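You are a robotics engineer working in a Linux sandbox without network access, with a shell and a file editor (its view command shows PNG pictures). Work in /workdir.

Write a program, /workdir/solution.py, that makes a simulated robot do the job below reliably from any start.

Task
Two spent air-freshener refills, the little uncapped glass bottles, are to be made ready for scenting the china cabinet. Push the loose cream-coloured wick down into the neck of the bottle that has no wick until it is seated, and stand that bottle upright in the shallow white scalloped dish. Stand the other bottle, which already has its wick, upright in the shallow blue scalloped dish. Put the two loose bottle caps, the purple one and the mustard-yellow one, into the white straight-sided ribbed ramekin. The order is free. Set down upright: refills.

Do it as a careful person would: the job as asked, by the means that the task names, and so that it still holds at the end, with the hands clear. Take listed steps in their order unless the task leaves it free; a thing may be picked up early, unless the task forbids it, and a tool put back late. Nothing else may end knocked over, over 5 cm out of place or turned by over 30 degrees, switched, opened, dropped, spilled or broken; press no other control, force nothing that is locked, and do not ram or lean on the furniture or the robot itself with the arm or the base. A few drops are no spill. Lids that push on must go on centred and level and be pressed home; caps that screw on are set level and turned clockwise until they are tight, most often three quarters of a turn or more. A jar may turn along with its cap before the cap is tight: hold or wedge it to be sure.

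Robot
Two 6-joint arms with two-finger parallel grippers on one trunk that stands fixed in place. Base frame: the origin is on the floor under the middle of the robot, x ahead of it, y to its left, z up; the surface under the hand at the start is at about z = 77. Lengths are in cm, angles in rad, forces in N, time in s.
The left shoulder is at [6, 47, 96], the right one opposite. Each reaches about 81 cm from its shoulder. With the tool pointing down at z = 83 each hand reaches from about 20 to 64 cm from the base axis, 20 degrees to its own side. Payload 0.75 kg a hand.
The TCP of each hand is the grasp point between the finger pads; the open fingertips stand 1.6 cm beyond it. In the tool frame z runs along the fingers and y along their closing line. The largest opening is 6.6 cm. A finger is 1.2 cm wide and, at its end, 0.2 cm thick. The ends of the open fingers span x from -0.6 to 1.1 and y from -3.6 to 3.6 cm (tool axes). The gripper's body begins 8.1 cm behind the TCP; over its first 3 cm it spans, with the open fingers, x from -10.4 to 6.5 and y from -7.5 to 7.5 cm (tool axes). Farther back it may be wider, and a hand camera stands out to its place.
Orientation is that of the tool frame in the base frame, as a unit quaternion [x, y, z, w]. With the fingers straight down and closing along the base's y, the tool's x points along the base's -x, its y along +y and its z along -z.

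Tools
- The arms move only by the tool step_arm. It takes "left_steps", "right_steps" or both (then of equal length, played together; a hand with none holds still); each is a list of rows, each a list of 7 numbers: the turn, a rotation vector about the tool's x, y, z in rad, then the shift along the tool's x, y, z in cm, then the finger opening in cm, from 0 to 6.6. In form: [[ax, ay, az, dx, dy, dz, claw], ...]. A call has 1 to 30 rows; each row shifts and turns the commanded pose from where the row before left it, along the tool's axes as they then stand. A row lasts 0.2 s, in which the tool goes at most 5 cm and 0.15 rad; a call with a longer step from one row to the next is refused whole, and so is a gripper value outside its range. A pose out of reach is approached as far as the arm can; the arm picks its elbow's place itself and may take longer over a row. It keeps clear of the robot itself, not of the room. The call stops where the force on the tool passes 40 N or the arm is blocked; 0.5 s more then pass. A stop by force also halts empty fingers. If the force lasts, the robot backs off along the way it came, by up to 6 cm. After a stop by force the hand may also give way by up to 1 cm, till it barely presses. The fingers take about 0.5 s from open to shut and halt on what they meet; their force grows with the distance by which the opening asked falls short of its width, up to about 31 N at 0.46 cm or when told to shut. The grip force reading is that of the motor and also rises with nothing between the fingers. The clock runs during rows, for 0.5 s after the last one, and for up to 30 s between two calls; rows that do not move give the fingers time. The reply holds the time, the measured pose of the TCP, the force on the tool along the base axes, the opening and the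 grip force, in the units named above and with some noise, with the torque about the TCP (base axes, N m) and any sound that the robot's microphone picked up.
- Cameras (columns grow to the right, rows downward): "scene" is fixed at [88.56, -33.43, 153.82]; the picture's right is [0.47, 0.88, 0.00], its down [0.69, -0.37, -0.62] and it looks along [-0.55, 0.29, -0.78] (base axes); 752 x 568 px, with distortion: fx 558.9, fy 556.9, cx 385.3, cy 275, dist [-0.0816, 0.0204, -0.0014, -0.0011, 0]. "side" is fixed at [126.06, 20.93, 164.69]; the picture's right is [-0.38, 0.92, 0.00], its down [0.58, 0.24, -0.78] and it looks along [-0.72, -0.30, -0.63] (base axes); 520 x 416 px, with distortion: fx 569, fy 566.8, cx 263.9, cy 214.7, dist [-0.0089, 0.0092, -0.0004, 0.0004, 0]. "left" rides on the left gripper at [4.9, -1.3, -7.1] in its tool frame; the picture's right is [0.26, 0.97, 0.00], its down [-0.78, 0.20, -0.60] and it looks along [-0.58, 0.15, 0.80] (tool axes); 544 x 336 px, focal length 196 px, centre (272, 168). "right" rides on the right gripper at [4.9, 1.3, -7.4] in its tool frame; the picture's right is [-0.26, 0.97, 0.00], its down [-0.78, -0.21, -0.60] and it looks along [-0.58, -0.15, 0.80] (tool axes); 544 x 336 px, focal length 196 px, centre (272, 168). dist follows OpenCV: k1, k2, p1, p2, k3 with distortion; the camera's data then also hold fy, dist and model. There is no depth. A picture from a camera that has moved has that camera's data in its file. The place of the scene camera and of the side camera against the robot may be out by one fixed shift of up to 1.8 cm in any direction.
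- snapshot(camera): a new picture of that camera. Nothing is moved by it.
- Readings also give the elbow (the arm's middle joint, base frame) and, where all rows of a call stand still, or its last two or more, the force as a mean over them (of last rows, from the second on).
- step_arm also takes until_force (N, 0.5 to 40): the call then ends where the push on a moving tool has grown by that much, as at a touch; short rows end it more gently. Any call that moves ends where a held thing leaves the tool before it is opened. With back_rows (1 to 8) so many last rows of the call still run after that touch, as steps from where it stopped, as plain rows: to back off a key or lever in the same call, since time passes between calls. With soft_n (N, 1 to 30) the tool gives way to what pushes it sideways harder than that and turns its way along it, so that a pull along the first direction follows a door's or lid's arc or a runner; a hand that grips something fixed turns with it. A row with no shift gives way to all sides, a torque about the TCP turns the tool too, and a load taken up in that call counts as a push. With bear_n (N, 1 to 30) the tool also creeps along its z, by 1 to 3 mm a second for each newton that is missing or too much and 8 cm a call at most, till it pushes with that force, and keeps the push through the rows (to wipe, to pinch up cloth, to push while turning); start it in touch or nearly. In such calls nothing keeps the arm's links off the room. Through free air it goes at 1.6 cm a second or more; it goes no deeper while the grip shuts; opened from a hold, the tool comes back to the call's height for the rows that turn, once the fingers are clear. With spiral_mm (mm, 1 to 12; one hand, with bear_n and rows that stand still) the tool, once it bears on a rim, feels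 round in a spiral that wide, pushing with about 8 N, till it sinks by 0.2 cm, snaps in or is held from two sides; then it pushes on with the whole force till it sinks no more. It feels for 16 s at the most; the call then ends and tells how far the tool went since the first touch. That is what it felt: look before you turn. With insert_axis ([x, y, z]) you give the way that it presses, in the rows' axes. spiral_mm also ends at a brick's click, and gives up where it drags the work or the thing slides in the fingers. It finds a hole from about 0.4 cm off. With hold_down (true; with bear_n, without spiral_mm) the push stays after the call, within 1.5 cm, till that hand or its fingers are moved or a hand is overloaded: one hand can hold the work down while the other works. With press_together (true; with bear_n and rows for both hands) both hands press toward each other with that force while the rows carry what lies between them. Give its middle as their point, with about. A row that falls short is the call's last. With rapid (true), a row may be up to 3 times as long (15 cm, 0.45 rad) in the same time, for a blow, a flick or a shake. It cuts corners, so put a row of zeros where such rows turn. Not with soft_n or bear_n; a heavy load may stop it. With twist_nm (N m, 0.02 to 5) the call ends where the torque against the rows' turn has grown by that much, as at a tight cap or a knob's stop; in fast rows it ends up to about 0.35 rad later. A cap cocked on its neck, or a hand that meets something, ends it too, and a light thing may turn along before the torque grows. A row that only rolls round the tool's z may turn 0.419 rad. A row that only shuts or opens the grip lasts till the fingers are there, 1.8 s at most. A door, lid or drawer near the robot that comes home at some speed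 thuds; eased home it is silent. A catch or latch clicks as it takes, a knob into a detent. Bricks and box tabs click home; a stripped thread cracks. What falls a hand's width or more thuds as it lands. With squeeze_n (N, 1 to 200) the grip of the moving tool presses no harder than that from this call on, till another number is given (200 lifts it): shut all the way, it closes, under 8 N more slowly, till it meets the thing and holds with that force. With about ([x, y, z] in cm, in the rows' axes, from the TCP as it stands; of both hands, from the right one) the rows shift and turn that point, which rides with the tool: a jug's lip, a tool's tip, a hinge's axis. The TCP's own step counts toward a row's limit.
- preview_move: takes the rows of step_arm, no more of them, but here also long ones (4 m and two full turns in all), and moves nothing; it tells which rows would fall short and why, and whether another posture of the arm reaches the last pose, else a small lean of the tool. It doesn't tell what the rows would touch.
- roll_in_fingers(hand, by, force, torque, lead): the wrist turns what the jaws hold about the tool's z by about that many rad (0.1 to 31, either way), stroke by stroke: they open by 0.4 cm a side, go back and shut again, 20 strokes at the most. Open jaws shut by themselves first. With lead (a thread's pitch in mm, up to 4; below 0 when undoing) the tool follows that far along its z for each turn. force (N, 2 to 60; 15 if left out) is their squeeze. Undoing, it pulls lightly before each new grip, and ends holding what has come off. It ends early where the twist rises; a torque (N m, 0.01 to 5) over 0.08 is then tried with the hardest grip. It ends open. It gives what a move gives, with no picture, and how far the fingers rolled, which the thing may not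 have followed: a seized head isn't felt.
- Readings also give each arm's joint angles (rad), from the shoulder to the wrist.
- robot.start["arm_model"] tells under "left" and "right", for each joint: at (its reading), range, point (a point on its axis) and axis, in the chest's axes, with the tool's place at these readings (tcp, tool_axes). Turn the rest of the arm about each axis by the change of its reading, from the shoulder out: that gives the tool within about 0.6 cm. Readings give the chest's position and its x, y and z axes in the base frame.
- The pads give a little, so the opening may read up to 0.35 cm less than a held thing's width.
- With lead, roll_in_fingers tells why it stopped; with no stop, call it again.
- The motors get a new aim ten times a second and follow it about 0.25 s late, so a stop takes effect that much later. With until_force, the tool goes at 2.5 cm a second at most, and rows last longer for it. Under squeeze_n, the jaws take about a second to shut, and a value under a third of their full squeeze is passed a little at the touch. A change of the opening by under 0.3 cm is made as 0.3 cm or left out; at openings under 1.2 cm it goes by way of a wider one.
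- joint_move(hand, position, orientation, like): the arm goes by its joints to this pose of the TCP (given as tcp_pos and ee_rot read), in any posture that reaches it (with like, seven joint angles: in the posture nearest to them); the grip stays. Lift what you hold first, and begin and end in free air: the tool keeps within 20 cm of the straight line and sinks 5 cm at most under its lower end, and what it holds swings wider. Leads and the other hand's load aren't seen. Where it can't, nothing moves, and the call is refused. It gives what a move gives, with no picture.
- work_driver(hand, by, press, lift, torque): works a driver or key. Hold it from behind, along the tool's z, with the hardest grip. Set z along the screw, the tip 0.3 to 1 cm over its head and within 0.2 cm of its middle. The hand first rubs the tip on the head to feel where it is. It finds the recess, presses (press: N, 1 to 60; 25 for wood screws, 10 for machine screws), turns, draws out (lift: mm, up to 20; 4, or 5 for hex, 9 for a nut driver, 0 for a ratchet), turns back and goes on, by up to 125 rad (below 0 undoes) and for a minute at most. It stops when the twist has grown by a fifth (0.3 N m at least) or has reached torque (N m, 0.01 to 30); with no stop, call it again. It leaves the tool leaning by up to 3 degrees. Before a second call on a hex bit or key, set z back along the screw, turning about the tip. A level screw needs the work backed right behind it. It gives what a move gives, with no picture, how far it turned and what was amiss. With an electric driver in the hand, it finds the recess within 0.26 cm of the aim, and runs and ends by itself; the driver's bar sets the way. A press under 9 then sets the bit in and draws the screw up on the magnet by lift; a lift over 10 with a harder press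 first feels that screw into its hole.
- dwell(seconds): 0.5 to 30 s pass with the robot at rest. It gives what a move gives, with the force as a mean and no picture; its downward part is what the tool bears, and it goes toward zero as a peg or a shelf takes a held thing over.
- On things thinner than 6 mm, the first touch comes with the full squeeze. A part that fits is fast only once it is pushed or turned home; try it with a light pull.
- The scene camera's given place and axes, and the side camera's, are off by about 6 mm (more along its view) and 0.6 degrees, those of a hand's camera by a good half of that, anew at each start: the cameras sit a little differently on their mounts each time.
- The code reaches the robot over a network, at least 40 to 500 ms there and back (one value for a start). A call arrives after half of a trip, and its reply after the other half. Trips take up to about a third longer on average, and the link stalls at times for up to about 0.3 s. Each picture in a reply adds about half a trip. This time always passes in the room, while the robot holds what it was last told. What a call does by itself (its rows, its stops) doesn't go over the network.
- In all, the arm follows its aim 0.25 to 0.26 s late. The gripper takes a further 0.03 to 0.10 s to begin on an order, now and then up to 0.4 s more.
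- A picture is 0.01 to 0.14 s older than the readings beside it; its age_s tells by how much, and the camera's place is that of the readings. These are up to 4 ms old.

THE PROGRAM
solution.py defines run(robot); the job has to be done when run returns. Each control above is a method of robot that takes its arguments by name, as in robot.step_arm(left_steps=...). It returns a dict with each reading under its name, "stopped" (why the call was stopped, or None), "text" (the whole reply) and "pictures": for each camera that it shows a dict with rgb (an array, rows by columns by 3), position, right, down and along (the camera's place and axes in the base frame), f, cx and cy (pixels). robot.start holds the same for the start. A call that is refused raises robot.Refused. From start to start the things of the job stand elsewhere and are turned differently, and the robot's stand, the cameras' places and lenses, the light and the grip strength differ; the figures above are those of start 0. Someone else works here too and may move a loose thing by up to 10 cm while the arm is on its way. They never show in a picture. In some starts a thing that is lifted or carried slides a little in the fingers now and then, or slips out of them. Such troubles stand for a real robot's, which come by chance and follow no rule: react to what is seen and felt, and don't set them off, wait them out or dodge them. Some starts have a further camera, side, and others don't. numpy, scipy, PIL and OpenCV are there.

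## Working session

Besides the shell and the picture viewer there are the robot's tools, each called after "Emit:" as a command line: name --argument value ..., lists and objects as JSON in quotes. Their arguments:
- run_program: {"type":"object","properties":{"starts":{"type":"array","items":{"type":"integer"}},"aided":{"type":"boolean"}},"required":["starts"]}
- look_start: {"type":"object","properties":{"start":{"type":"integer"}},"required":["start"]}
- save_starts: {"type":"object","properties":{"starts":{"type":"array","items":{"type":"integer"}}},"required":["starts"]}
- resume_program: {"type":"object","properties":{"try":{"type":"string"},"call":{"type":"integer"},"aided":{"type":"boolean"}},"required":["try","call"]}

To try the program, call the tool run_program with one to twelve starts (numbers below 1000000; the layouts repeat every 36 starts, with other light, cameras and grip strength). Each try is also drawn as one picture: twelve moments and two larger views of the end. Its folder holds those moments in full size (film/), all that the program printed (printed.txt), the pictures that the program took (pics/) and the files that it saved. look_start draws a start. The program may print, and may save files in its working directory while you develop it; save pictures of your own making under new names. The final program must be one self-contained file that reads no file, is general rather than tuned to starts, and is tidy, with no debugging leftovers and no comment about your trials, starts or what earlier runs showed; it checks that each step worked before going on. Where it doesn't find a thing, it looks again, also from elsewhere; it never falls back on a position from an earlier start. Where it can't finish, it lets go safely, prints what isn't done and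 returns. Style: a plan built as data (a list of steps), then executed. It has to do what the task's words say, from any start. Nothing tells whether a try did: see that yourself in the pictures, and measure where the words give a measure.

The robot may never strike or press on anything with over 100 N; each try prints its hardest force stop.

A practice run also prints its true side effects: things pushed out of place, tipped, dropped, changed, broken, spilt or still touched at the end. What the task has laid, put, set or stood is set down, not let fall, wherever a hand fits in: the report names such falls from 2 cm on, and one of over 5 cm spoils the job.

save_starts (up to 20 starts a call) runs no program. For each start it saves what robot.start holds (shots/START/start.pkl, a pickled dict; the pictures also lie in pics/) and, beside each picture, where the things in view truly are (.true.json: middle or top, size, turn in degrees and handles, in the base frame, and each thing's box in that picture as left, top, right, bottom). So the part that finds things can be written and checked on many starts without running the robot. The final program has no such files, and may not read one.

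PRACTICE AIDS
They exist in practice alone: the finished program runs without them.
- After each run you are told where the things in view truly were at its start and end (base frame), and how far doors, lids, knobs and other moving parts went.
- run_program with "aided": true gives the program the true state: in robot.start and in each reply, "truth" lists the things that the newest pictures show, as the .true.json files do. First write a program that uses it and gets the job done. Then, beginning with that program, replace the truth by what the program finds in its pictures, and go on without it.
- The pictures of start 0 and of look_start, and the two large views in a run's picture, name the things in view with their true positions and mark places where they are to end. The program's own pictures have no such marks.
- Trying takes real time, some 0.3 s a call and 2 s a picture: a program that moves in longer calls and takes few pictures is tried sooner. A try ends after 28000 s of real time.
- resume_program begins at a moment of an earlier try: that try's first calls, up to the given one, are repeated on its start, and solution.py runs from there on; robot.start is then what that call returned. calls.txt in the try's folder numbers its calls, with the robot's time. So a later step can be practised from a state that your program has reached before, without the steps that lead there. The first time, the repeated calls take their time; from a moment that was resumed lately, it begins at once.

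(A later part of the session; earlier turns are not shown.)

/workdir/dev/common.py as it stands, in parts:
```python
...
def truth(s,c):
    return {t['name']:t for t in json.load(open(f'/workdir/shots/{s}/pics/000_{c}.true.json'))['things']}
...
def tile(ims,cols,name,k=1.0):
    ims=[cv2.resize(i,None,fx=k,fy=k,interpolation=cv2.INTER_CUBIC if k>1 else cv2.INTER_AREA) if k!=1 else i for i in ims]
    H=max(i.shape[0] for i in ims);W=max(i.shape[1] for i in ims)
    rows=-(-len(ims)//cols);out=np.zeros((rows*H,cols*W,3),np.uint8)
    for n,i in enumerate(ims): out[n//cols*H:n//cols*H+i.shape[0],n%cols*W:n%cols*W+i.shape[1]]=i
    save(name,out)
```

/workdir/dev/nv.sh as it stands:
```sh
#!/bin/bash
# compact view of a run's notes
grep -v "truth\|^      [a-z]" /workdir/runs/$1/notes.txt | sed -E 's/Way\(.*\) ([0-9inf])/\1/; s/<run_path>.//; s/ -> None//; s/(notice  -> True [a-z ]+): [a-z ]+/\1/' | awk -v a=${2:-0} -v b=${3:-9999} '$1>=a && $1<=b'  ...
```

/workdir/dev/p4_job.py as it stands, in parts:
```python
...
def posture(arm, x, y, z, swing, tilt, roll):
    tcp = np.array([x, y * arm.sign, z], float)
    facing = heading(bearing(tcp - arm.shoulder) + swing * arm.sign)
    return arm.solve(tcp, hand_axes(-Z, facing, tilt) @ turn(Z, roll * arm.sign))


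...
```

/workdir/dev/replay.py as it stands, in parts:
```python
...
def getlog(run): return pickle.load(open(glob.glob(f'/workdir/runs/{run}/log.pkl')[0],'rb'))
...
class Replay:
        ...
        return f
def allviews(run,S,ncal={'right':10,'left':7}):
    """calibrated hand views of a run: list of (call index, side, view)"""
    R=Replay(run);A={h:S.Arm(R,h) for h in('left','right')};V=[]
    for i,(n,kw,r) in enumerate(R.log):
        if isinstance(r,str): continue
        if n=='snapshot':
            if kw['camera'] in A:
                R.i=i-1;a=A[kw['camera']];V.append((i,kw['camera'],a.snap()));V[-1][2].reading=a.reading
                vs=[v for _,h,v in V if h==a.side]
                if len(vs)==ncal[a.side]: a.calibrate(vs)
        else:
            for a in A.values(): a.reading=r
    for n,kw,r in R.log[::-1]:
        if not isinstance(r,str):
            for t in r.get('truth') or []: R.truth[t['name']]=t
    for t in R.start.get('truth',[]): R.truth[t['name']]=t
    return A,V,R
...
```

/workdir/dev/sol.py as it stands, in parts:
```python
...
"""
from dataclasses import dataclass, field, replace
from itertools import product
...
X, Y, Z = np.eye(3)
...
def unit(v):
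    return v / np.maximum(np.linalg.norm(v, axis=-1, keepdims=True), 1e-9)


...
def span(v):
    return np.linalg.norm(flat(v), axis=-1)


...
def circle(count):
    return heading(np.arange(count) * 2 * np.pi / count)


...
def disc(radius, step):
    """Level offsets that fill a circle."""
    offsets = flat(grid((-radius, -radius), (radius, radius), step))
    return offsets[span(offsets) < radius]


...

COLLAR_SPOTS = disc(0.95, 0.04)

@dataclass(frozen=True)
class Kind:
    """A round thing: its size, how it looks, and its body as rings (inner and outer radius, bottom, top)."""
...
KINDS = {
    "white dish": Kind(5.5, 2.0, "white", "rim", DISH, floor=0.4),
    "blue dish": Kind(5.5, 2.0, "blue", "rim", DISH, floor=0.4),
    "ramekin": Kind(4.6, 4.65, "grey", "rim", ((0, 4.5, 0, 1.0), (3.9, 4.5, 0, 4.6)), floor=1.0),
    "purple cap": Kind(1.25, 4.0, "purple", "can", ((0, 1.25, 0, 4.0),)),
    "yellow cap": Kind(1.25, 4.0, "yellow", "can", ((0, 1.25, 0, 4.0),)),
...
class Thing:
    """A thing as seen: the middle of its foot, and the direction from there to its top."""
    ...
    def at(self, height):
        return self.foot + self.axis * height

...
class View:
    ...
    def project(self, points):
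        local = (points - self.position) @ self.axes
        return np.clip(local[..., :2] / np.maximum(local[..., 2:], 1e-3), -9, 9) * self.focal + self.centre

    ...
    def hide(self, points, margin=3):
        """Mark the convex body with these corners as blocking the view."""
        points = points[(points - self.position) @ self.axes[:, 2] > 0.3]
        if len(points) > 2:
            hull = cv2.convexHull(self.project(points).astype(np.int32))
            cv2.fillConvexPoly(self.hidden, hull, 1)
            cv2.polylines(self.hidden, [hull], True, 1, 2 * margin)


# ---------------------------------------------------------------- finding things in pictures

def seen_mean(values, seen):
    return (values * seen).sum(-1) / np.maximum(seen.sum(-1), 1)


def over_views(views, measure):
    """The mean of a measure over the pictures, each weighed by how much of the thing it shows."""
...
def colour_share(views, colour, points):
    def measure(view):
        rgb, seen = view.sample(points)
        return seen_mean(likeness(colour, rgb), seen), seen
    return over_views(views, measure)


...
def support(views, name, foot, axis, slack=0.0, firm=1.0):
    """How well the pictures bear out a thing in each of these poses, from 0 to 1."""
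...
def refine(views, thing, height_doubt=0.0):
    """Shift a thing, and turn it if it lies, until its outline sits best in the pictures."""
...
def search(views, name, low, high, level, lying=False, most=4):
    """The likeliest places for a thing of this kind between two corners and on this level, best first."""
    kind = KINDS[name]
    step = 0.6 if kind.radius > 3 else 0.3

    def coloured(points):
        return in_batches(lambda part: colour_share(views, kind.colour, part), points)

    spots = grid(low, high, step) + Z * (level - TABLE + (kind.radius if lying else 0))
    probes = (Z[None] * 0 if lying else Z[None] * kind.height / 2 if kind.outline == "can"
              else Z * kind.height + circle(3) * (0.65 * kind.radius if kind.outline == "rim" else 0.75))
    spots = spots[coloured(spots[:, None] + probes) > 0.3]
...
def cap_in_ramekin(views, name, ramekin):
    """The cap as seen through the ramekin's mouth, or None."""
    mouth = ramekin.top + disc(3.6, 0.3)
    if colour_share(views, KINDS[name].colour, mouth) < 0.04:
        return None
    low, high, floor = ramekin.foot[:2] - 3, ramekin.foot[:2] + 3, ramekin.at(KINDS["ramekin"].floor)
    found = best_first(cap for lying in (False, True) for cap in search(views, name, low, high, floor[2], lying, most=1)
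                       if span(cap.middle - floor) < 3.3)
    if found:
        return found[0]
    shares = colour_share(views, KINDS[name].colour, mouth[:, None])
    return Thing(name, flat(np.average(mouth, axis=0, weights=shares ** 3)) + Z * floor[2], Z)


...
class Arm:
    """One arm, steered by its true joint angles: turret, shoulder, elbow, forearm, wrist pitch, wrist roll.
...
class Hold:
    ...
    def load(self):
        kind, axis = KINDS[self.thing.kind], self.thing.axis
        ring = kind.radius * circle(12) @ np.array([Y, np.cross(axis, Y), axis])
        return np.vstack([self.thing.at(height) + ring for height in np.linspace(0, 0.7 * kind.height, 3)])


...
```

```bash
cd /workdir; ./dev/nv.sh 011_start9 0 9999 150 | grep -v lower | head -50
```

```text
49 calibrate  [-0.   -0.17  0.01 -4.51 -1.62 -2.72] [ 0.03  0.12 -0.51]
49 survey right unseen set()
49 best_way purple cap ramekin -> 15.34 right 0.85
54 notice  -> True purple cap[32.51 -6.24 77.32] sc 0.72
65 take  purple cap op 2.24 foot [ 2.55 -0.    2.06] q [ 1.25  0.52  1.94 -1.4   0.7   2.16]
69 notice  -> True ramekin[60.11 -0.76 77.44] sc 0.71
88 let_go  
92 notice  -> True purple cap[61.54  0.22 78.44] sc 0.63
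92 best_way yellow cap ramekin -> 15.51 right 1.0
92 best_way yellow cap [36.   -2.   77.35] -> 0.01 right 0.15
96 notice  -> True yellow cap[ 60.67 -39.29  77.26] sc 0.93
107 take  yellow cap op 2.42 foot [0.48 0.   2.96] q [ 0.14  0.75  1.22 -0.01  1.02  0.  ]
124 let_go  
128 notice  -> True yellow cap[36.19 -1.68 77.35] sc 0.91
128 best_way yellow cap ramekin -> 15.47 right 1.0
132 notice  -> True yellow cap[36.29 -1.3  77.35] sc 0.91
143 take  yellow cap op 2.09 foot [2.85 0.   1.68] q [ 0.72  0.68  1.71  1.51  0.79 -2.21]
147 notice  -> True ramekin[59.96 -0.78 77.44] sc 0.62
163 let_go  
167 notice  -> True yellow cap[75.21  4.79 79.69][-0.8  0.6  0. ] sc 0.74
167 best_way yellow cap ramekin -> inf None None
167 best_way yellow cap [81.6   6.98 77.37] -> inf None None
167 MAKE SAFE Trouble: neither hand can get the yellow cap to its place
221 survey right unseen {'ramekin'}
270 calibrate  [-0.   -0.03 -0.06 -1.64  1.24  0.43] [ 0.08 -0.09 -0.14]
270 survey left unseen set()
270 best_way wicked bottle blue dish -> 2.13 right 0.55
319 survey right unseen set()
323 notice  -> True wicked bottle[ 47.4  -15.17  77.37] sc 0.80 proud
339 take  wicked bottle op 3.85 foot [1.47 0.   2.34] q [ 0.81  0.58  1.66 -0.72  0.67  1.43]
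342 notice  -> True blue dish[43.05 10.92 77.28] sc 0.64
358 let_go  
362 notice  -> True wicked bottle[42.74 11.8  77.68] sc 0.84 proud
366 notice  -> True wick[ 40.16 -24.83  77.61][0.04 1.   0.  ] sc 0.99
387 take  wick op 0.48 foot [3.45 0.24 3.58] q [ 0.83  0.79  1.32 -0.34  1.45 -0.6 ]
391 notice  -> False bare bottle: bottle[ 47.37 -30.43  77.34] sc 0.95
394 notice  -> True bare bottle[ 47.25 -30.57  77.34] sc 0.86
400 wick_slide  -> -0.04 
400 aim  -> [ 0.03  0.11  2.22  1.55  0.78 -2.15] bottle[ 47.41 -30.52  77.23] sc 0.84
424 dab  -> False [-0.91 -0.29  0.  ] MISS -0.75 0.60 offset 0.00 0.00 model -0.15 0.23 z -1.37 bottle [ 47.7  -30.04  77.23] true wick [46.2, -29.6, 
426 wick_slide  -> -1.00 
451 dab  -> False [-1.09 -0.65  0.  ] MISS -1.15 0.55 offset 0.60 -0.48 model 0.37 -0.25 z -1.25 bottle [ 47.71 -29.94  77.23] true wick [47.1, -29.5,
453 wick_slide  -> -2.54 
478 dab TROUBLE the bare bottle is no longer under the wick
478 thread TROUBLE the bare bottle is no longer under the wick
478 MAKE SAFE Trouble: the bare bottle is no longer under the wick
490 let_go  
496 wall 1111 from 5216
```

```bash
cd /workdir/dev; cat pics.py; python pics.py 011_start9 143 168; grep truth ../runs/011_start9/notes.txt | head -20
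```

```text
from replay import *
import cv2
run=sys.argv[1]; lo,hi=int(sys.argv[2]),int(sys.argv[3]); k=float(sys.argv[4]) if len(sys.argv)>4 else 0.8
st,log=getlog(run); ims=[]
for c in range(lo,min(hi,len(log))):
    if log[c][0]=='snapshot':
        im=np.ascontiguousarray(list(log[c][2]['pictures'].values())[0]['rgb'][::-1,::-1]); cv2.putText(im,str(c),(3,20),0,.7,(0,255,0),2); ims.append(im)
tile(ims[:12],3 if len(ims)<10 else 4,'c.png',k)
65       truth lavender refill cap [30.8, -5.7, 80.9] 1
66       truth lavender refill cap [54.2, 0.4, 87.6] 7
67       truth lavender refill cap [58.9, 1.5, 84.2] 1
70       truth lavender refill cap [59.2, 1.6, 84.5] 0
71       truth lavender refill cap [59.3, 1.5, 83.9] 0
72       truth lavender refill cap [59.2, 1.4, 83.4] 0
73       truth lavender refill cap [59.2, 1.3, 82.6] 1
74       truth lavender refill cap [59.2, 1.2, 82.2] 1
75       truth lavender refill cap [59.3, 1.3, 81.8] 1
77       truth lavender refill cap [59.3, 1.2, 81.0] 2
79       truth lavender refill cap [59.3, 1.3, 80.3] 1
80       truth lavender refill cap [59.3, 1.3, 80.0] 1
107       truth vanilla refill cap [59.9, -37.9, 81.4] 0
108       truth vanilla refill cap [34.6, -1.1, 83.2] 0
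109       truth vanilla refill cap [34.5, -1.2, 82.6] 0
110       truth vanilla refill cap [34.4, -1.2, 82.2] 0
111       truth vanilla refill cap [34.5, -1.2, 81.9] 0
112       truth vanilla refill cap [34.5, -1.1, 81.4] 0
113       truth vanilla refill cap [34.5, -1.2, 81.0] 0
114       truth vanilla refill cap [34.4, -1.2, 80.5] 1
```

View /workdir/view/c.png

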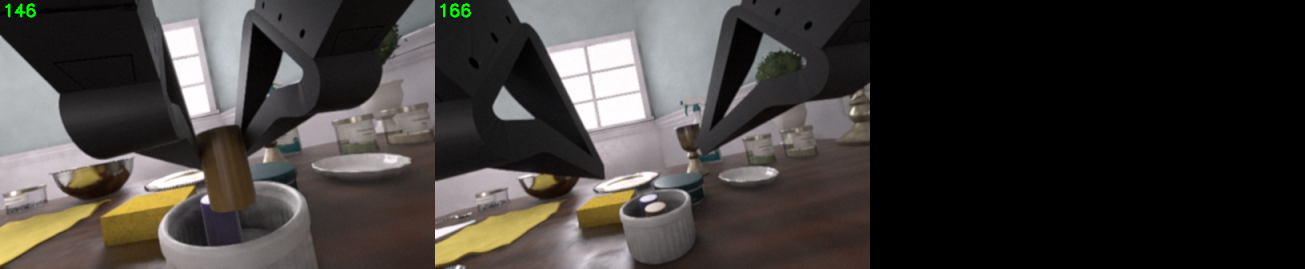

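```bash
cd /workdir/dev; cat p1_vision.py p2_arm.py p3_plan.py p4_job.py > sol.py; sed -i "s/ncal={'right':10,'left':7}/ncal={'right':14,'left':14}/" replay.py; cat > t10.py <<'E'
from replay import *
import sol as S
for run,lo,hi in (('011_start2',526,576),('011_start9',172,222)):
    A,V,R=allviews(run,S)
    vs=[v for i,h,v in V if lo<=i<hi and h=='right']; print(len(vs),R.truth['ramekin']['centre'])
    pickle.dump(vs,open(f'/tmp/w/v_{run}.pkl','wb'))
    c=np.array(R.truth['ramekin']['centre']); 
    for dh in (0,0.4):
        t=S.refine(vs,S.Thing('ramekin',np.r_[c[:2]+[1,-1],77.3],S.Z),dh); print(t)
    print(S.search(vs,'ramekin',S.WORK_LOW,S.WORK_HIGH,77))
    print(S.colour_share(vs,'grey',t.top+S.circle(3)*0.65*4.6),[round(float(S.support([v],'ramekin',t.foot[None],S.Z[None],firm=1.5)[0]),2) for v in vs])
E
python t10.py
```

```text
14 [57.1, 8.2, 79.3]
Thing(kind='ramekin', foot=array([58.24,  6.91, 77.3 ]), axis=array([0., 0., 1.]), score=0.15613734051793898, proud=0.0)
Thing(kind='ramekin', foot=array([59.17,  8.17, 76.27]), axis=array([0., 0., 1.]), score=0.2860435031520251, proud=0.0)
[Thing(kind='ramekin', foot=array([ 82.87, -30.82,  76.36]), axis=array([0., 0., 1.]), score=0.3941786813658609, proud=0.0), Thing(kind='ramekin', foot=array([53.32, 25.  , 76.63]), axis=array([0., 0., 1.]), score=0.32565056284268695, proud=0.0), Thing(kind='ramekin', foot=array([ 57.55, -13.25,  76.6 ]), axis=array([0., 0., 1.]), score=0.3067579408709415, proud=0.0), Thing(kind='ramekin', foot=array([ 23.81, -44.02,  76.88]), axis=array([0., 0., 1.]), score=0.29757720990614456, proud=0.0)]
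0.739320815110407 [0.0, 0.0, 0.09, 0.32, 0.17, 0.4, 0.26, 0.0, 0.0, 0.0, 0.44, 0.0, 0.32, 0.0]
14 [58.0, 0.5, 79.3]
Thing(kind='ramekin', foot=array([60.06, -0.46, 77.3 ]), axis=array([0., 0., 1.]), score=0.5948769174199334, proud=0.0)
Thing(kind='ramekin', foot=array([59.87, -0.53, 77.5 ]), axis=array([0., 0., 1.]), score=0.6067109625617262, proud=0.0)
[Thing(kind='ramekin', foot=array([ 82.69, -31.08,  76.39]), axis=array([0., 0., 1.]), score=0.4167360131084879, proud=0.0), Thing(kind='ramekin', foot=array([ 24.26, -43.61,  76.85]), axis=array([0., 0., 1.]), score=0.3190550242832729, proud=0.0), Thing(kind='ramekin', foot=array([53.72, 24.65, 76.89]), axis=array([0., 0., 1.]), score=0.31567243870460626, proud=0.0)]
0.8094247902433077 [0.0, 0.0, 0.43, 0.75, 0.92, 0.94, 0.88, 0.0, 0.0, 0.08, 0.22, 0.21, 0.75, 0.0]
```

```bash
cd /workdir/dev; cat > t11.py <<'E'
from replay import *
import sol as S, cv2
ims=[]
for run,c in (('011_start2',[59.26,8.27,77.38]),('011_start9',[60.06,-0.46,77.3])):
    vs=pickle.load(open(f'/tmp/w/v_{run}.pkl','rb'))
    t=S.Thing('ramekin',np.array(c),S.Z)
    for k in (3,4,5,6,10,12):
        v=vs[k]; p=v.project(t.top); im=np.clip(v.smooth,0,255).astype(np.uint8)
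        im=cv2.getRectSubPix(im,(100,100),tuple(map(float,p))); im=cv2.resize(im,(250,250),interpolation=cv2.INTER_CUBIC)
        for q in v.project(t.top+4.6*S.circle(24)): cv2.circle(im,tuple(((q-p)*2.5+125).astype(int).tolist()),1,(0,255,0),-1)
        cv2.putText(im,'%.2f'%S.support([v],'ramekin',t.foot[None],S.Z[None],firm=1.5)[0],(3,20),0,.6,(0,255,0),2)
        ims.append(im)
    print(S.refine(vs,t,0.4), S.support(vs,'ramekin',t.foot[None],S.Z[None],0.6))
tile(ims,6,'c.png',0.9)
E
python t11.py
```

```text
Thing(kind='ramekin', foot=array([59.23,  8.25, 77.41]), axis=array([0., 0., 1.]), score=0.7059074282886695, proud=0.0) [0.14]
Thing(kind='ramekin', foot=array([60.02, -0.49, 77.36]), axis=array([0., 0., 1.]), score=0.5922070343859277, proud=0.0) [0.17]
```

View /workdir/view/c.png

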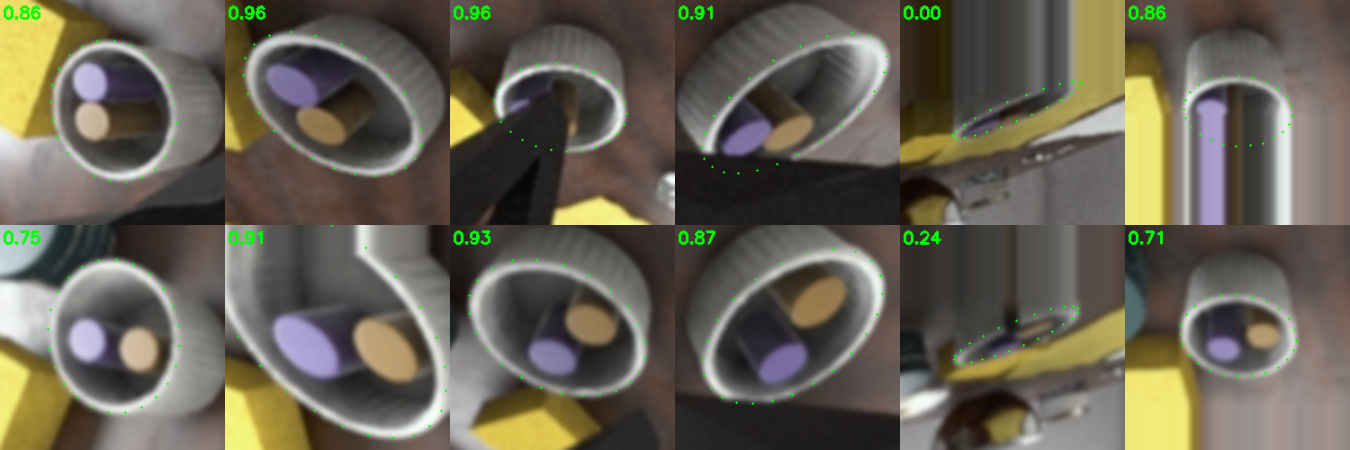

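```bash
cd /workdir/dev; sed -i 's/step = 0.6 if kind.radius > 3 else 0.3/step = 0.6 if kind.radius > 5 else 0.3/' p1_vision.py; cat p1_vision.py p2_arm.py p3_plan.py p4_job.py > sol.py; cat > t12.py <<'E'
from replay import *
import sol as S, time
for run in ('011_start2','011_start9'):
    vs=pickle.load(open(f'/tmp/w/v_{run}.pkl','rb')); t0=time.time()
    print([(t.foot,round(t.score,2)) for t in S.search(vs,'ramekin',S.WORK_LOW,S.WORK_HIGH,77)],time.time()-t0)
R=Replay('011_start2'); a=S.Arm(R,'right')
for v in S.VANTAGES+[S.PARKED]: print(v,S.posture(a,*v))
E
python t12.py; python - <<'E'
import sys; sys.path.insert(0,'/workdir/dev')
from replay import *
for run in ('011_start1','011_start2','011_start5','011_start9','011_start14','011_start20'):
    st,log=getlog(run); out=[]
    for i,(n,kw,r) in enumerate(log[:49]):
        if n=='snapshot': out.append('%.0f'%np.linalg.norm(log[i-2][2]['right_ft_force']))
    print(run,out)
E
```

```text
[(array([59.25,  8.26, 77.38]), 0.71), (array([79.75,  8.91, 77.1 ]), 0.39), (array([53.31, 25.  , 76.63]), 0.33), (array([ 57.53, -13.27,  76.7 ]), 0.3)] 4.375339984893799
[(array([60.04, -0.48, 77.34]), 0.59), (array([ 82.82, -31.16,  76.4 ]), 0.45), (array([ 24.28, -43.6 ,  76.87]), 0.32)] 5.012829303741455
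(40, -32, 103, -0.6, -0.55, 0) [0.29 0.36 1.27 0.26 1.99 0.52]
(34, -18, 98, -0.6, -0.55, 0) [0.68 0.5  1.22 0.26 1.91 0.51]
(28, -4, 98, -0.6, -0.3, 0) [1.04 0.67 0.86 0.16 1.87 0.56]
(34, -4, 98, 1.2, -0.55, 0) [ 1.17  0.83  0.64 -0.5   1.94 -1.14]
(40, -4, 100, 1.2, 0.1, 0) [ 0.87  0.74  0.63  0.1   1.73 -1.22]
(46, -4, 98, 0.6, 0.3, 0) [ 0.76  0.71  0.79  0.19  1.41 -0.67]
(58, -18, 98, 0, 0.3, 0) [0.51 0.69 0.82 0.   1.33 0.  ]
(46, -18, 98, -0.6, -0.3, 0) [0.57 0.73 0.74 0.16 1.92 0.57]
(58, -20, 98, -0.6, 0.3, 0) [ 0.54  0.7   0.8  -0.19  1.4   0.67]
(36, -24, 96, -0.2, 1.2, 0.5) [ 0.84 -0.16  2.62  0.67 -0.6   0.07]
(36, -36, 95, 0.1, 1.25, 0) [ 0.21 -0.3   2.86 -0.36 -0.7   0.21]
(44, -38, 97, 0.6, 0.3, 0) [ 0.14  0.    1.9   0.23  1.01 -0.8 ]
(52, -32, 98, 1.2, -0.3, 0) [ 0.42  0.55  1.06 -0.27  1.67 -1.1 ]
(46, -32, 98, 1.2, -0.55, 0) [ 0.57  0.44  1.33 -0.46  1.69 -0.98]
(30, -47, 105, 0, 0.1, 0) [ 0.   -0.46  2.05  0.    1.45  0.  ]
011_start1 ['21', '20', '27', '8', '35', '32', '30', '11', '32', '14', '13', '14', '24', '20']
011_start2 ['22', '20', '30', '15', '38', '23', '32', '14', '36', '15', '15', '15', '26', '22']
011_start5 ['19', '19', '26', '7', '37', '34', '28', '4', '31', '14', '17', '14', '23', '21']
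011_start9 ['18', '18', '26', '24', '34', '25', '23', '7', '32', '13', '15', '13', '21', '19']
011_start14 ['19', '19', '27', '9', '26', '21', '17', '15', '34', '15', '18', '14', '23', '21']
011_start20 ['22', '21', '31', '10', '41', '32', '32', '7', '37', '15', '17', '15', '26', '21']
```

```bash
cd /workdir/dev; cat > t12.py <<'E'
from replay import *
import sol as S, time
R=Replay('011_start2'); a=S.Arm(R,'right')
for v in S.VANTAGES:
    x,y,z,sw,t,r=v; d=S.unit(np.array([x-6.,y+47]))
    k=0
    while S.posture(a,round(x-k*d[0]),round(y-k*d[1]),z,sw,t,r)[2]<0.98: k+=0.25
    print(v,'->',(round(x-k*d[0]),round(y-k*d[1]),z,sw,t,r),S.posture(a,round(x-k*d[0]),round(y-k*d[1]),z,sw,t,r))
E
python t12.py
```

```text
(40, -32, 103, -0.6, -0.55, 0) -> (40, -32, 103, -0.6, -0.55, 0) [0.29 0.36 1.27 0.26 1.99 0.52]
(34, -18, 98, -0.6, -0.55, 0) -> (34, -18, 98, -0.6, -0.55, 0) [0.68 0.5  1.22 0.26 1.91 0.51]
(28, -4, 98, -0.6, -0.3, 0) -> (27, -6, 98, -0.6, -0.3, 0) [1.03 0.56 1.04 0.15 1.79 0.55]
(34, -4, 98, 1.2, -0.55, 0) -> (32, -7, 98, 1.2, -0.55, 0) [ 1.18  0.63  1.   -0.47  1.8  -1.05]
(40, -4, 100, 1.2, 0.1, 0) -> (38, -7, 100, 1.2, 0.1, 0) [ 0.86  0.54  0.99  0.09  1.58 -1.23]
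(46, -4, 98, 0.6, 0.3, 0) -> (44, -6, 98, 0.6, 0.3, 0) [ 0.76  0.57  1.04  0.19  1.3  -0.69]
(58, -18, 98, 0, 0.3, 0) -> (56, -19, 98, 0, 0.3, 0) [0.51 0.58 1.02 0.   1.25 0.  ]
(46, -18, 98, -0.6, -0.3, 0) -> (44, -20, 98, -0.6, -0.3, 0) [0.55 0.59 1.   0.16 1.81 0.55]
(58, -20, 98, -0.6, 0.3, 0) -> (56, -21, 98, -0.6, 0.3, 0) [ 0.54  0.59  1.   -0.19  1.32  0.69]
(36, -24, 96, -0.2, 1.2, 0.5) -> (36, -24, 96, -0.2, 1.2, 0.5) [ 0.84 -0.16  2.62  0.67 -0.6   0.07]
(36, -36, 95, 0.1, 1.25, 0) -> (36, -36, 95, 0.1, 1.25, 0) [ 0.21 -0.3   2.86 -0.36 -0.7   0.21]
(44, -38, 97, 0.6, 0.3, 0) -> (44, -38, 97, 0.6, 0.3, 0) [ 0.14  0.    1.9   0.23  1.01 -0.8 ]
(52, -32, 98, 1.2, -0.3, 0) -> (52, -32, 98, 1.2, -0.3, 0) [ 0.42  0.55  1.06 -0.27  1.67 -1.1 ]
(46, -32, 98, 1.2, -0.55, 0) -> (46, -32, 98, 1.2, -0.55, 0) [ 0.57  0.44  1.33 -0.46  1.69 -0.98]
```

```bash
cd /workdir/dev; python - <<'E'
import re
s=open('p1_vision.py').read()
s=s.replace('''            cv2.polylines(self.hidden, [hull], True, 1, 2 * margin)
''','''            cv2.polylines(self.hidden, [hull], True, 1, 2 * margin)

    def through(self, edge):
        """The same view, with all hidden that does not show through the opening with this edge."""
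        view = copy(self)
        view.hidden = np.zeros_like(self.hidden)
        view.hide(edge, margin=1)
        view.hidden = (1 - view.hidden) | self.hidden
        return view
''')
s=s.replace('from dataclasses import','from copy import copy\nfrom dataclasses import')
s=s.replace('''    low, high, floor = ramekin.foot[:2] - 3, ramekin.foot[:2] + 3, ramekin.at(KINDS["ramekin"].floor)
''','''    views = [view.through(ramekin.top + 4.1 * circle(16)) for view in views]
    low, high, floor = ramekin.foot[:2] - 3, ramekin.foot[:2] + 3, ramekin.at(KINDS["ramekin"].floor)
''')
s=s.replace('''"ramekin": Kind(4.6, 4.65, "grey", "rim", ((0, 4.5, 0, 1.0), (3.9, 4.5, 0, 4.6)), floor=1.0),''','''"ramekin": Kind(4.6, 4.65, "grey", "rim", ((0, 4.5, 0, 0.8), (3.9, 4.5, 0, 4.6)), floor=0.8),''')
s=s.replace('COLLAR_SPOTS = disc(0.95, 0.04)\n\n@','COLLAR_SPOTS = disc(0.95, 0.04)\n\n\n@')
open('p1_vision.py','w').write(s)
E
cat p1_vision.py p2_arm.py p3_plan.py p4_job.py > sol.py; cat > t13.py <<'E'
from replay import *
import sol as S, re
for run in sys.argv[1:]:
    A,V,R=allviews(run,S)
    notes=[l for l in open(f'/workdir/runs/{run}/notes.txt') if l[0]!=' ']
    def truth(i):
        T={t['name']:t for t in R.start['truth']}
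        for n,kw,r in R.log[:i+1]:
            for t in r.get('truth') or []: T[t['name']]=t
        return T
    for l in notes:
        i=int(l.split()[0])
        if (' survey ' in l and i>140) or ('notice' in l and 'cap' in l and 'let_go' in prev):
            vs=[v for k,h,v in V if k<i][-(14 if 'survey' in l else 1):]; T=truth(i); c=np.array(T['ramekin']['centre'])
            ram=S.search(vs,'ramekin',c[:2]-4,c[:2]+4,77.2)
            if not ram: print(i,'no ramekin'); continue
            ram=ram[0]; out=''
            for name,tn in (('purple cap','lavender refill cap'),('yellow cap','vanilla refill cap')):
                d=np.array(T[tn]['centre'])-c; cap=S.cap_in_ramekin(vs,name,ram)
                if S.span(d)<4 or cap: out+=' | %s'%name[:3]+(' true %s'%d[:2] if S.span(d)<4 else ' FALSE')+(' err %s %s sc %.2f'%((cap.middle-ram.foot-d)[:2],'' if cap.upright else 'LYING',cap.score) if cap else ' MISSED')
            print(run,i,len(vs),'ram %.2f'%ram.score,out)
        if 'truth' not in l and 'lower' not in l: prev=l
E
python t13.py 011_start1 011_start2 011_start9 & python t13.py 011_start5 011_start14 011_start20 > /tmp/w/o2.txt; wait; cat /tmp/w/o2.txt; grep -h "stop" ../runs/011*/notes.txt | cut -c1-200 | head
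```

```text
011_start1 139 1 ram 1.00  | pur true [ 1.4 -1.5] err [0.15 0.09]  sc 0.72
011_start1 188 14 ram 0.89  | pur true [ 1.4 -1.5] err [0.01 0.22]  sc 0.78
011_start1 225 1 ram 0.87  | pur true [ 1.4 -1.5] err [1.79 1.33] LYING sc 0.57
011_start1 274 14 ram 0.83  | pur true [ 1.4 -1.5] err [ 0.22 -0.02]  sc 0.82
011_start1 315 1 ram 0.91  | pur true [ 0.9 -1.5] err [0.11 0.1 ]  sc 0.00 | yel true [-0.9  0.3] err [ 0.68 -0.98] LYING sc 0.75
011_start1 364 14 ram 0.89  | pur true [ 0.9 -1.5] err [-0.09  0.03]  sc 0.78 | yel true [-0.9  0.3] err [-0.01 -0.15]  sc 0.50
011_start1 543 14 ram 0.87  | pur true [ 0.9 -1.5] err [-0.08  0.04]  sc 0.79 | yel true [-0.9  0.3] err [-0.09  0.01]  sc 0.52
011_start2 139 1 ram 0.94  | pur true [ 1.5 -1.3] err [ 0.11 -0.06]  sc 0.77
011_start2 188 14 ram 0.74  | pur true [ 1.5 -1.3] err [-0.09 -0.05]  sc 0.73
011_start2 224 1 ram 0.59  | pur true [ 1.5 -1.3] err [-0.54 -0.24]  sc 0.00
011_start2 273 14 ram 0.81  | pur true [ 1.5 -1.3] err [ 0.12 -0.15]  sc 0.86
011_start2 313 1 ram 0.95  | pur true [ 1.9 -1.2] err [-0.07  0.09]  sc 0.00 | yel true [1.  1.2] err [ 0.56 -0.79] LYING sc 0.71
011_start2 362 14 ram 0.71  | pur true [ 1.9 -1.2] err [-0.13  0.1 ]  sc 0.74 | yel true [1.  1.2] err [-0.05 -0.09]  sc 0.46
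011_start2 575 14 ram 0.71  | pur true [ 1.9 -1.2] err [0.15 0.23]  sc 0.74 | yel true [1.  1.2] err [ 0.22 -0.03]  sc 0.51
011_start2 624 14 ram 0.71  | pur true [ 1.9 -1.2] err [-0.05 -0.15]  sc 0.54 | yel true [1.  1.2] err [ 0.02 -0.15]  sc 0.78
011_start9 92 1 ram 0.60  | pur true [1.4 0.9] err [0.18 0.26]  sc 0.58
128 no ramekin
011_start9 167 1 ram 0.56  | pur true [1.5 0.8] err [-1.4   0.72]  sc 0.00 | yel true [-2.  0.] MISSED
011_start9 221 14 ram 0.61  | pur true [1.5 0.8] err [0.28 0.2 ]  sc 0.50 | yel true [-2.  0.] err [0.32 0.22]  sc 0.49
011_start9 270 14 ram 0.77  | pur true [1.5 0.8] err [-0.09 -0.15]  sc 0.76 | yel true [-2.  0.] err [-0.13  0.02]  sc 0.82
011_start9 319 14 ram 0.61  | pur true [1.5 0.8] err [0.23 0.28]  sc 0.51 | yel true [-2.  0.] err [0.25 0.17]  sc 0.50
011_start5 102 1 ram 0.99  | pur true [1.2 1.3] err [0.05 0.17]  sc 0.61
011_start5 139 1 ram 0.82  | pur true [1.2 1.3] err [-1.57  0.23]  sc 0.00
011_start5 188 14 ram 0.88  | pur true [1.2 1.3] err [ 0.09 -0.05]  sc 0.75
011_start5 230 1 ram 1.00  | pur true [1.3 0.9] err [ 0.62 -0.4 ] LYING sc 0.72 | yel true [ 0.2 -1.8] err [-0.76 -0.68] LYING sc 0.48
011_start5 280 14 ram 0.91  | pur true [1.3 0.9] err [0.03 0.21]  sc 0.59 | yel true [ 0.2 -1.8] err [0.18 0.2 ]  sc 0.68
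011_start5 549 14 ram 0.91  | pur true [1.3 0.9] err [0.03 0.22]  sc 0.59 | yel true [ 0.2 -1.8] err [0.21 0.13]  sc 0.69
011_start14 95 1 ram 0.84 
011_start14 144 14 ram 0.84 
011_start14 183 1 ram 0.98  | pur true [1.1 0.1] err [ 0.09 -0.01]  sc 0.77
011_start14 232 14 ram 0.77  | pur true [1.1 0.1] err [-0.1   0.15]  sc 0.81
011_start14 268 1 ram 0.81  | pur true [1.1 0.1] err [0.38 0.48]  sc 0.75
011_start14 317 14 ram 0.81  | pur true [1.1 0.1] err [-0.08  0.06]  sc 0.87
011_start14 405 14 ram 0.78  | pur true [1.1 0.1] err [-0.16  0.1 ]  sc 0.80
011_start14 454 14 ram 0.80  | pur true [1.1 0.1] err [0.03 0.  ]  sc 0.86
011_start14 493 1 ram 0.94  | pur true [1.4 0. ] err [ 1.31 -0.65]  sc 0.25 | yel true [-1.   0.6] err [ 0.86 -0.36] LYING sc 0.70
011_start14 542 14 ram 0.78  | pur true [1.4 0. ] err [0.01 0.17]  sc 0.67 | yel true [-1.   0.6] err [-0.06 -0.14]  sc 0.60
011_start20 92 1 ram 0.71  | pur true [1.1 1.5] err [0.29 0.01]  sc 0.71
011_start20 130 1 ram 0.74  | pur true [1.1 1.5] err [0.74 0.55]  sc 0.71
011_start20 179 14 ram 0.84  | pur true [1.1 1.5] err [ 0.07 -0.09]  sc 0.81
011_start20 217 1 ram 0.96  | pur true [1.5 1.3] err [0.07 0.07]  sc 0.47 | yel true [-0.5 -0.7] err [0.01 0.03]  sc 0.51
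011_start20 277 14 ram 0.81  | pur true [1.5 1.3] err [-0.07  0.  ]  sc 0.43 | yel true [-0.5 -0.7] err [0.13 0.07]  sc 0.67
624 aim TROUBLE the right arm was stopped: it found no way there; nothing moved
624 MAKE SAFE <run_path>.Trouble: the right arm was stopped: it found no way there; nothing moved
16   !! dwell ['stopped (right hand): the force on the tool passed its limit at 40 N (the readings are from after the stop); the commanded pose is now the measured on']
360 aim TROUBLE the right arm was stopped: it found no way there; nothing moved
360 MAKE SAFE <run_path>.Trouble: the right arm was stopped: it found no way there; nothing moved
```

```bash
cd /workdir/dev; grep -l "no way" ../runs/011*/notes.txt; python - <<'E'
import sys; sys.path.insert(0,'/workdir/dev')
from replay import *
import sol as S
for run in ('011_start1','011_start2','011_start5','011_start9','011_start14','011_start20'):
    st,log=getlog(run)
    print(run,'hops',sum(n=='joint_move' for n,_,_ in log))
    for i,(n,kw,r) in enumerate(log):
        if n=='joint_move' and (isinstance(r,str) or r['stopped']):
            h=kw['hand']
            for k in range(i-3,i+1):
                print(k,log[k][0],np.array(log[k][2][h+'_tcp_pos']),np.array(log[k][2][h+'_joint angles']))
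            print('  want',np.array(kw['position']),np.array(kw['like']), r['text'][:300])
E
```

```text
../runs/011_start14/notes.txt
../runs/011_start20/notes.txt
011_start1 hops 24
011_start2 hops 29
011_start5 hops 18
011_start9 hops 17
011_start14 hops 28
620 dwell [ 41.99 -20.53  89.3 ] [ 0.91  0.24  0.    2.19 -1.59  0.65  2.17]Traceback (most recent call last):
  File "<stdin>", line 11, in <module>
KeyError: 'right_tcp_pos'
```

```bash
cd /workdir/dev; python - <<'E'
import sys; sys.path.insert(0,'/workdir/dev')
from replay import *
import sol as S
for run in ('011_start14','011_start20'):
    st,log=getlog(run)
    for i,(n,kw,r) in enumerate(log):
        if n=='joint_move' and (isinstance(r,str) or r['stopped']):
            h=kw['hand']
            for k in range(i-3,i+1):
                if log[k][0]!='snapshot': print(k,log[k][0],np.array(log[k][2][h+'_tcp_pos']),np.array(log[k][2][h+'_joint angles']))
            print('  want',np.array(kw['position']),np.array(kw['like']), r['text'][:200])
print(np.array(st['arm_model']['right']['range']))
E
```

```text
620 dwell [ 41.99 -20.53  89.3 ] [ 0.91  0.24  0.    2.19 -1.59  0.65  2.17]
622 step_arm [ 42.61 -26.32  89.79] [0.5  0.06 0.   2.23 0.11 0.23 0.46]Traceback (most recent call last):
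  File "<stdin>", line 10, in <module>
TypeError: string indices must be integers, not 'str'
```

```bash
cd /workdir/dev; python - <<'E'
import sys; sys.path.insert(0,'/workdir/dev')
from replay import *
import sol as S
for run in ('011_start14','011_start20'):
    st,log=getlog(run)
    for i,(n,kw,r) in enumerate(log):
        if n=='joint_move' and (isinstance(r,str) or r['stopped']):
            h=kw['hand']
            for k in range(i-3,i):
                if log[k][0]!='snapshot': print(k,log[k][0],np.array(log[k][2][h+'_tcp_pos']),np.array(log[k][2][h+'_joint angles']))
            print('  want',np.array(kw['position']),np.array(kw['like']), r if isinstance(r,str) else r['text'][:200])
print(np.array(st['arm_model']['right']['range']))
E
```

```text
620 dwell [ 41.99 -20.53  89.3 ] [ 0.91  0.24  0.    2.19 -1.59  0.65  2.17]
622 step_arm [ 42.61 -26.32  89.79] [0.5  0.06 0.   2.23 0.11 0.23 0.46]
  want [ 42.13 -29.33  89.06] [ 0.56  0.03  0.    2.42  1.04 -0.24 -0.47] it found no way there; nothing moved
356 dwell [ 48.86 -25.25  90.64] [ 0.74  0.3   0.    2.06 -1.57  0.7   2.01]
358 step_arm [ 47.44 -29.59  87.68] [ 0.4   0.19  0.    2.11 -0.01  0.26  0.44]
  want [ 46.99 -31.06  86.82] [ 0.45  0.19  0.    2.3   0.9  -0.23 -0.46] it found no way there; nothing moved
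[[-3.05  3.05]
 [-1.82  1.22]
 [ 0.    0.  ]
 [ 0.03  3.11]
 [-3.05  3.05]
 [-1.83  2.2 ]
 [-3.05  3.05]]
```

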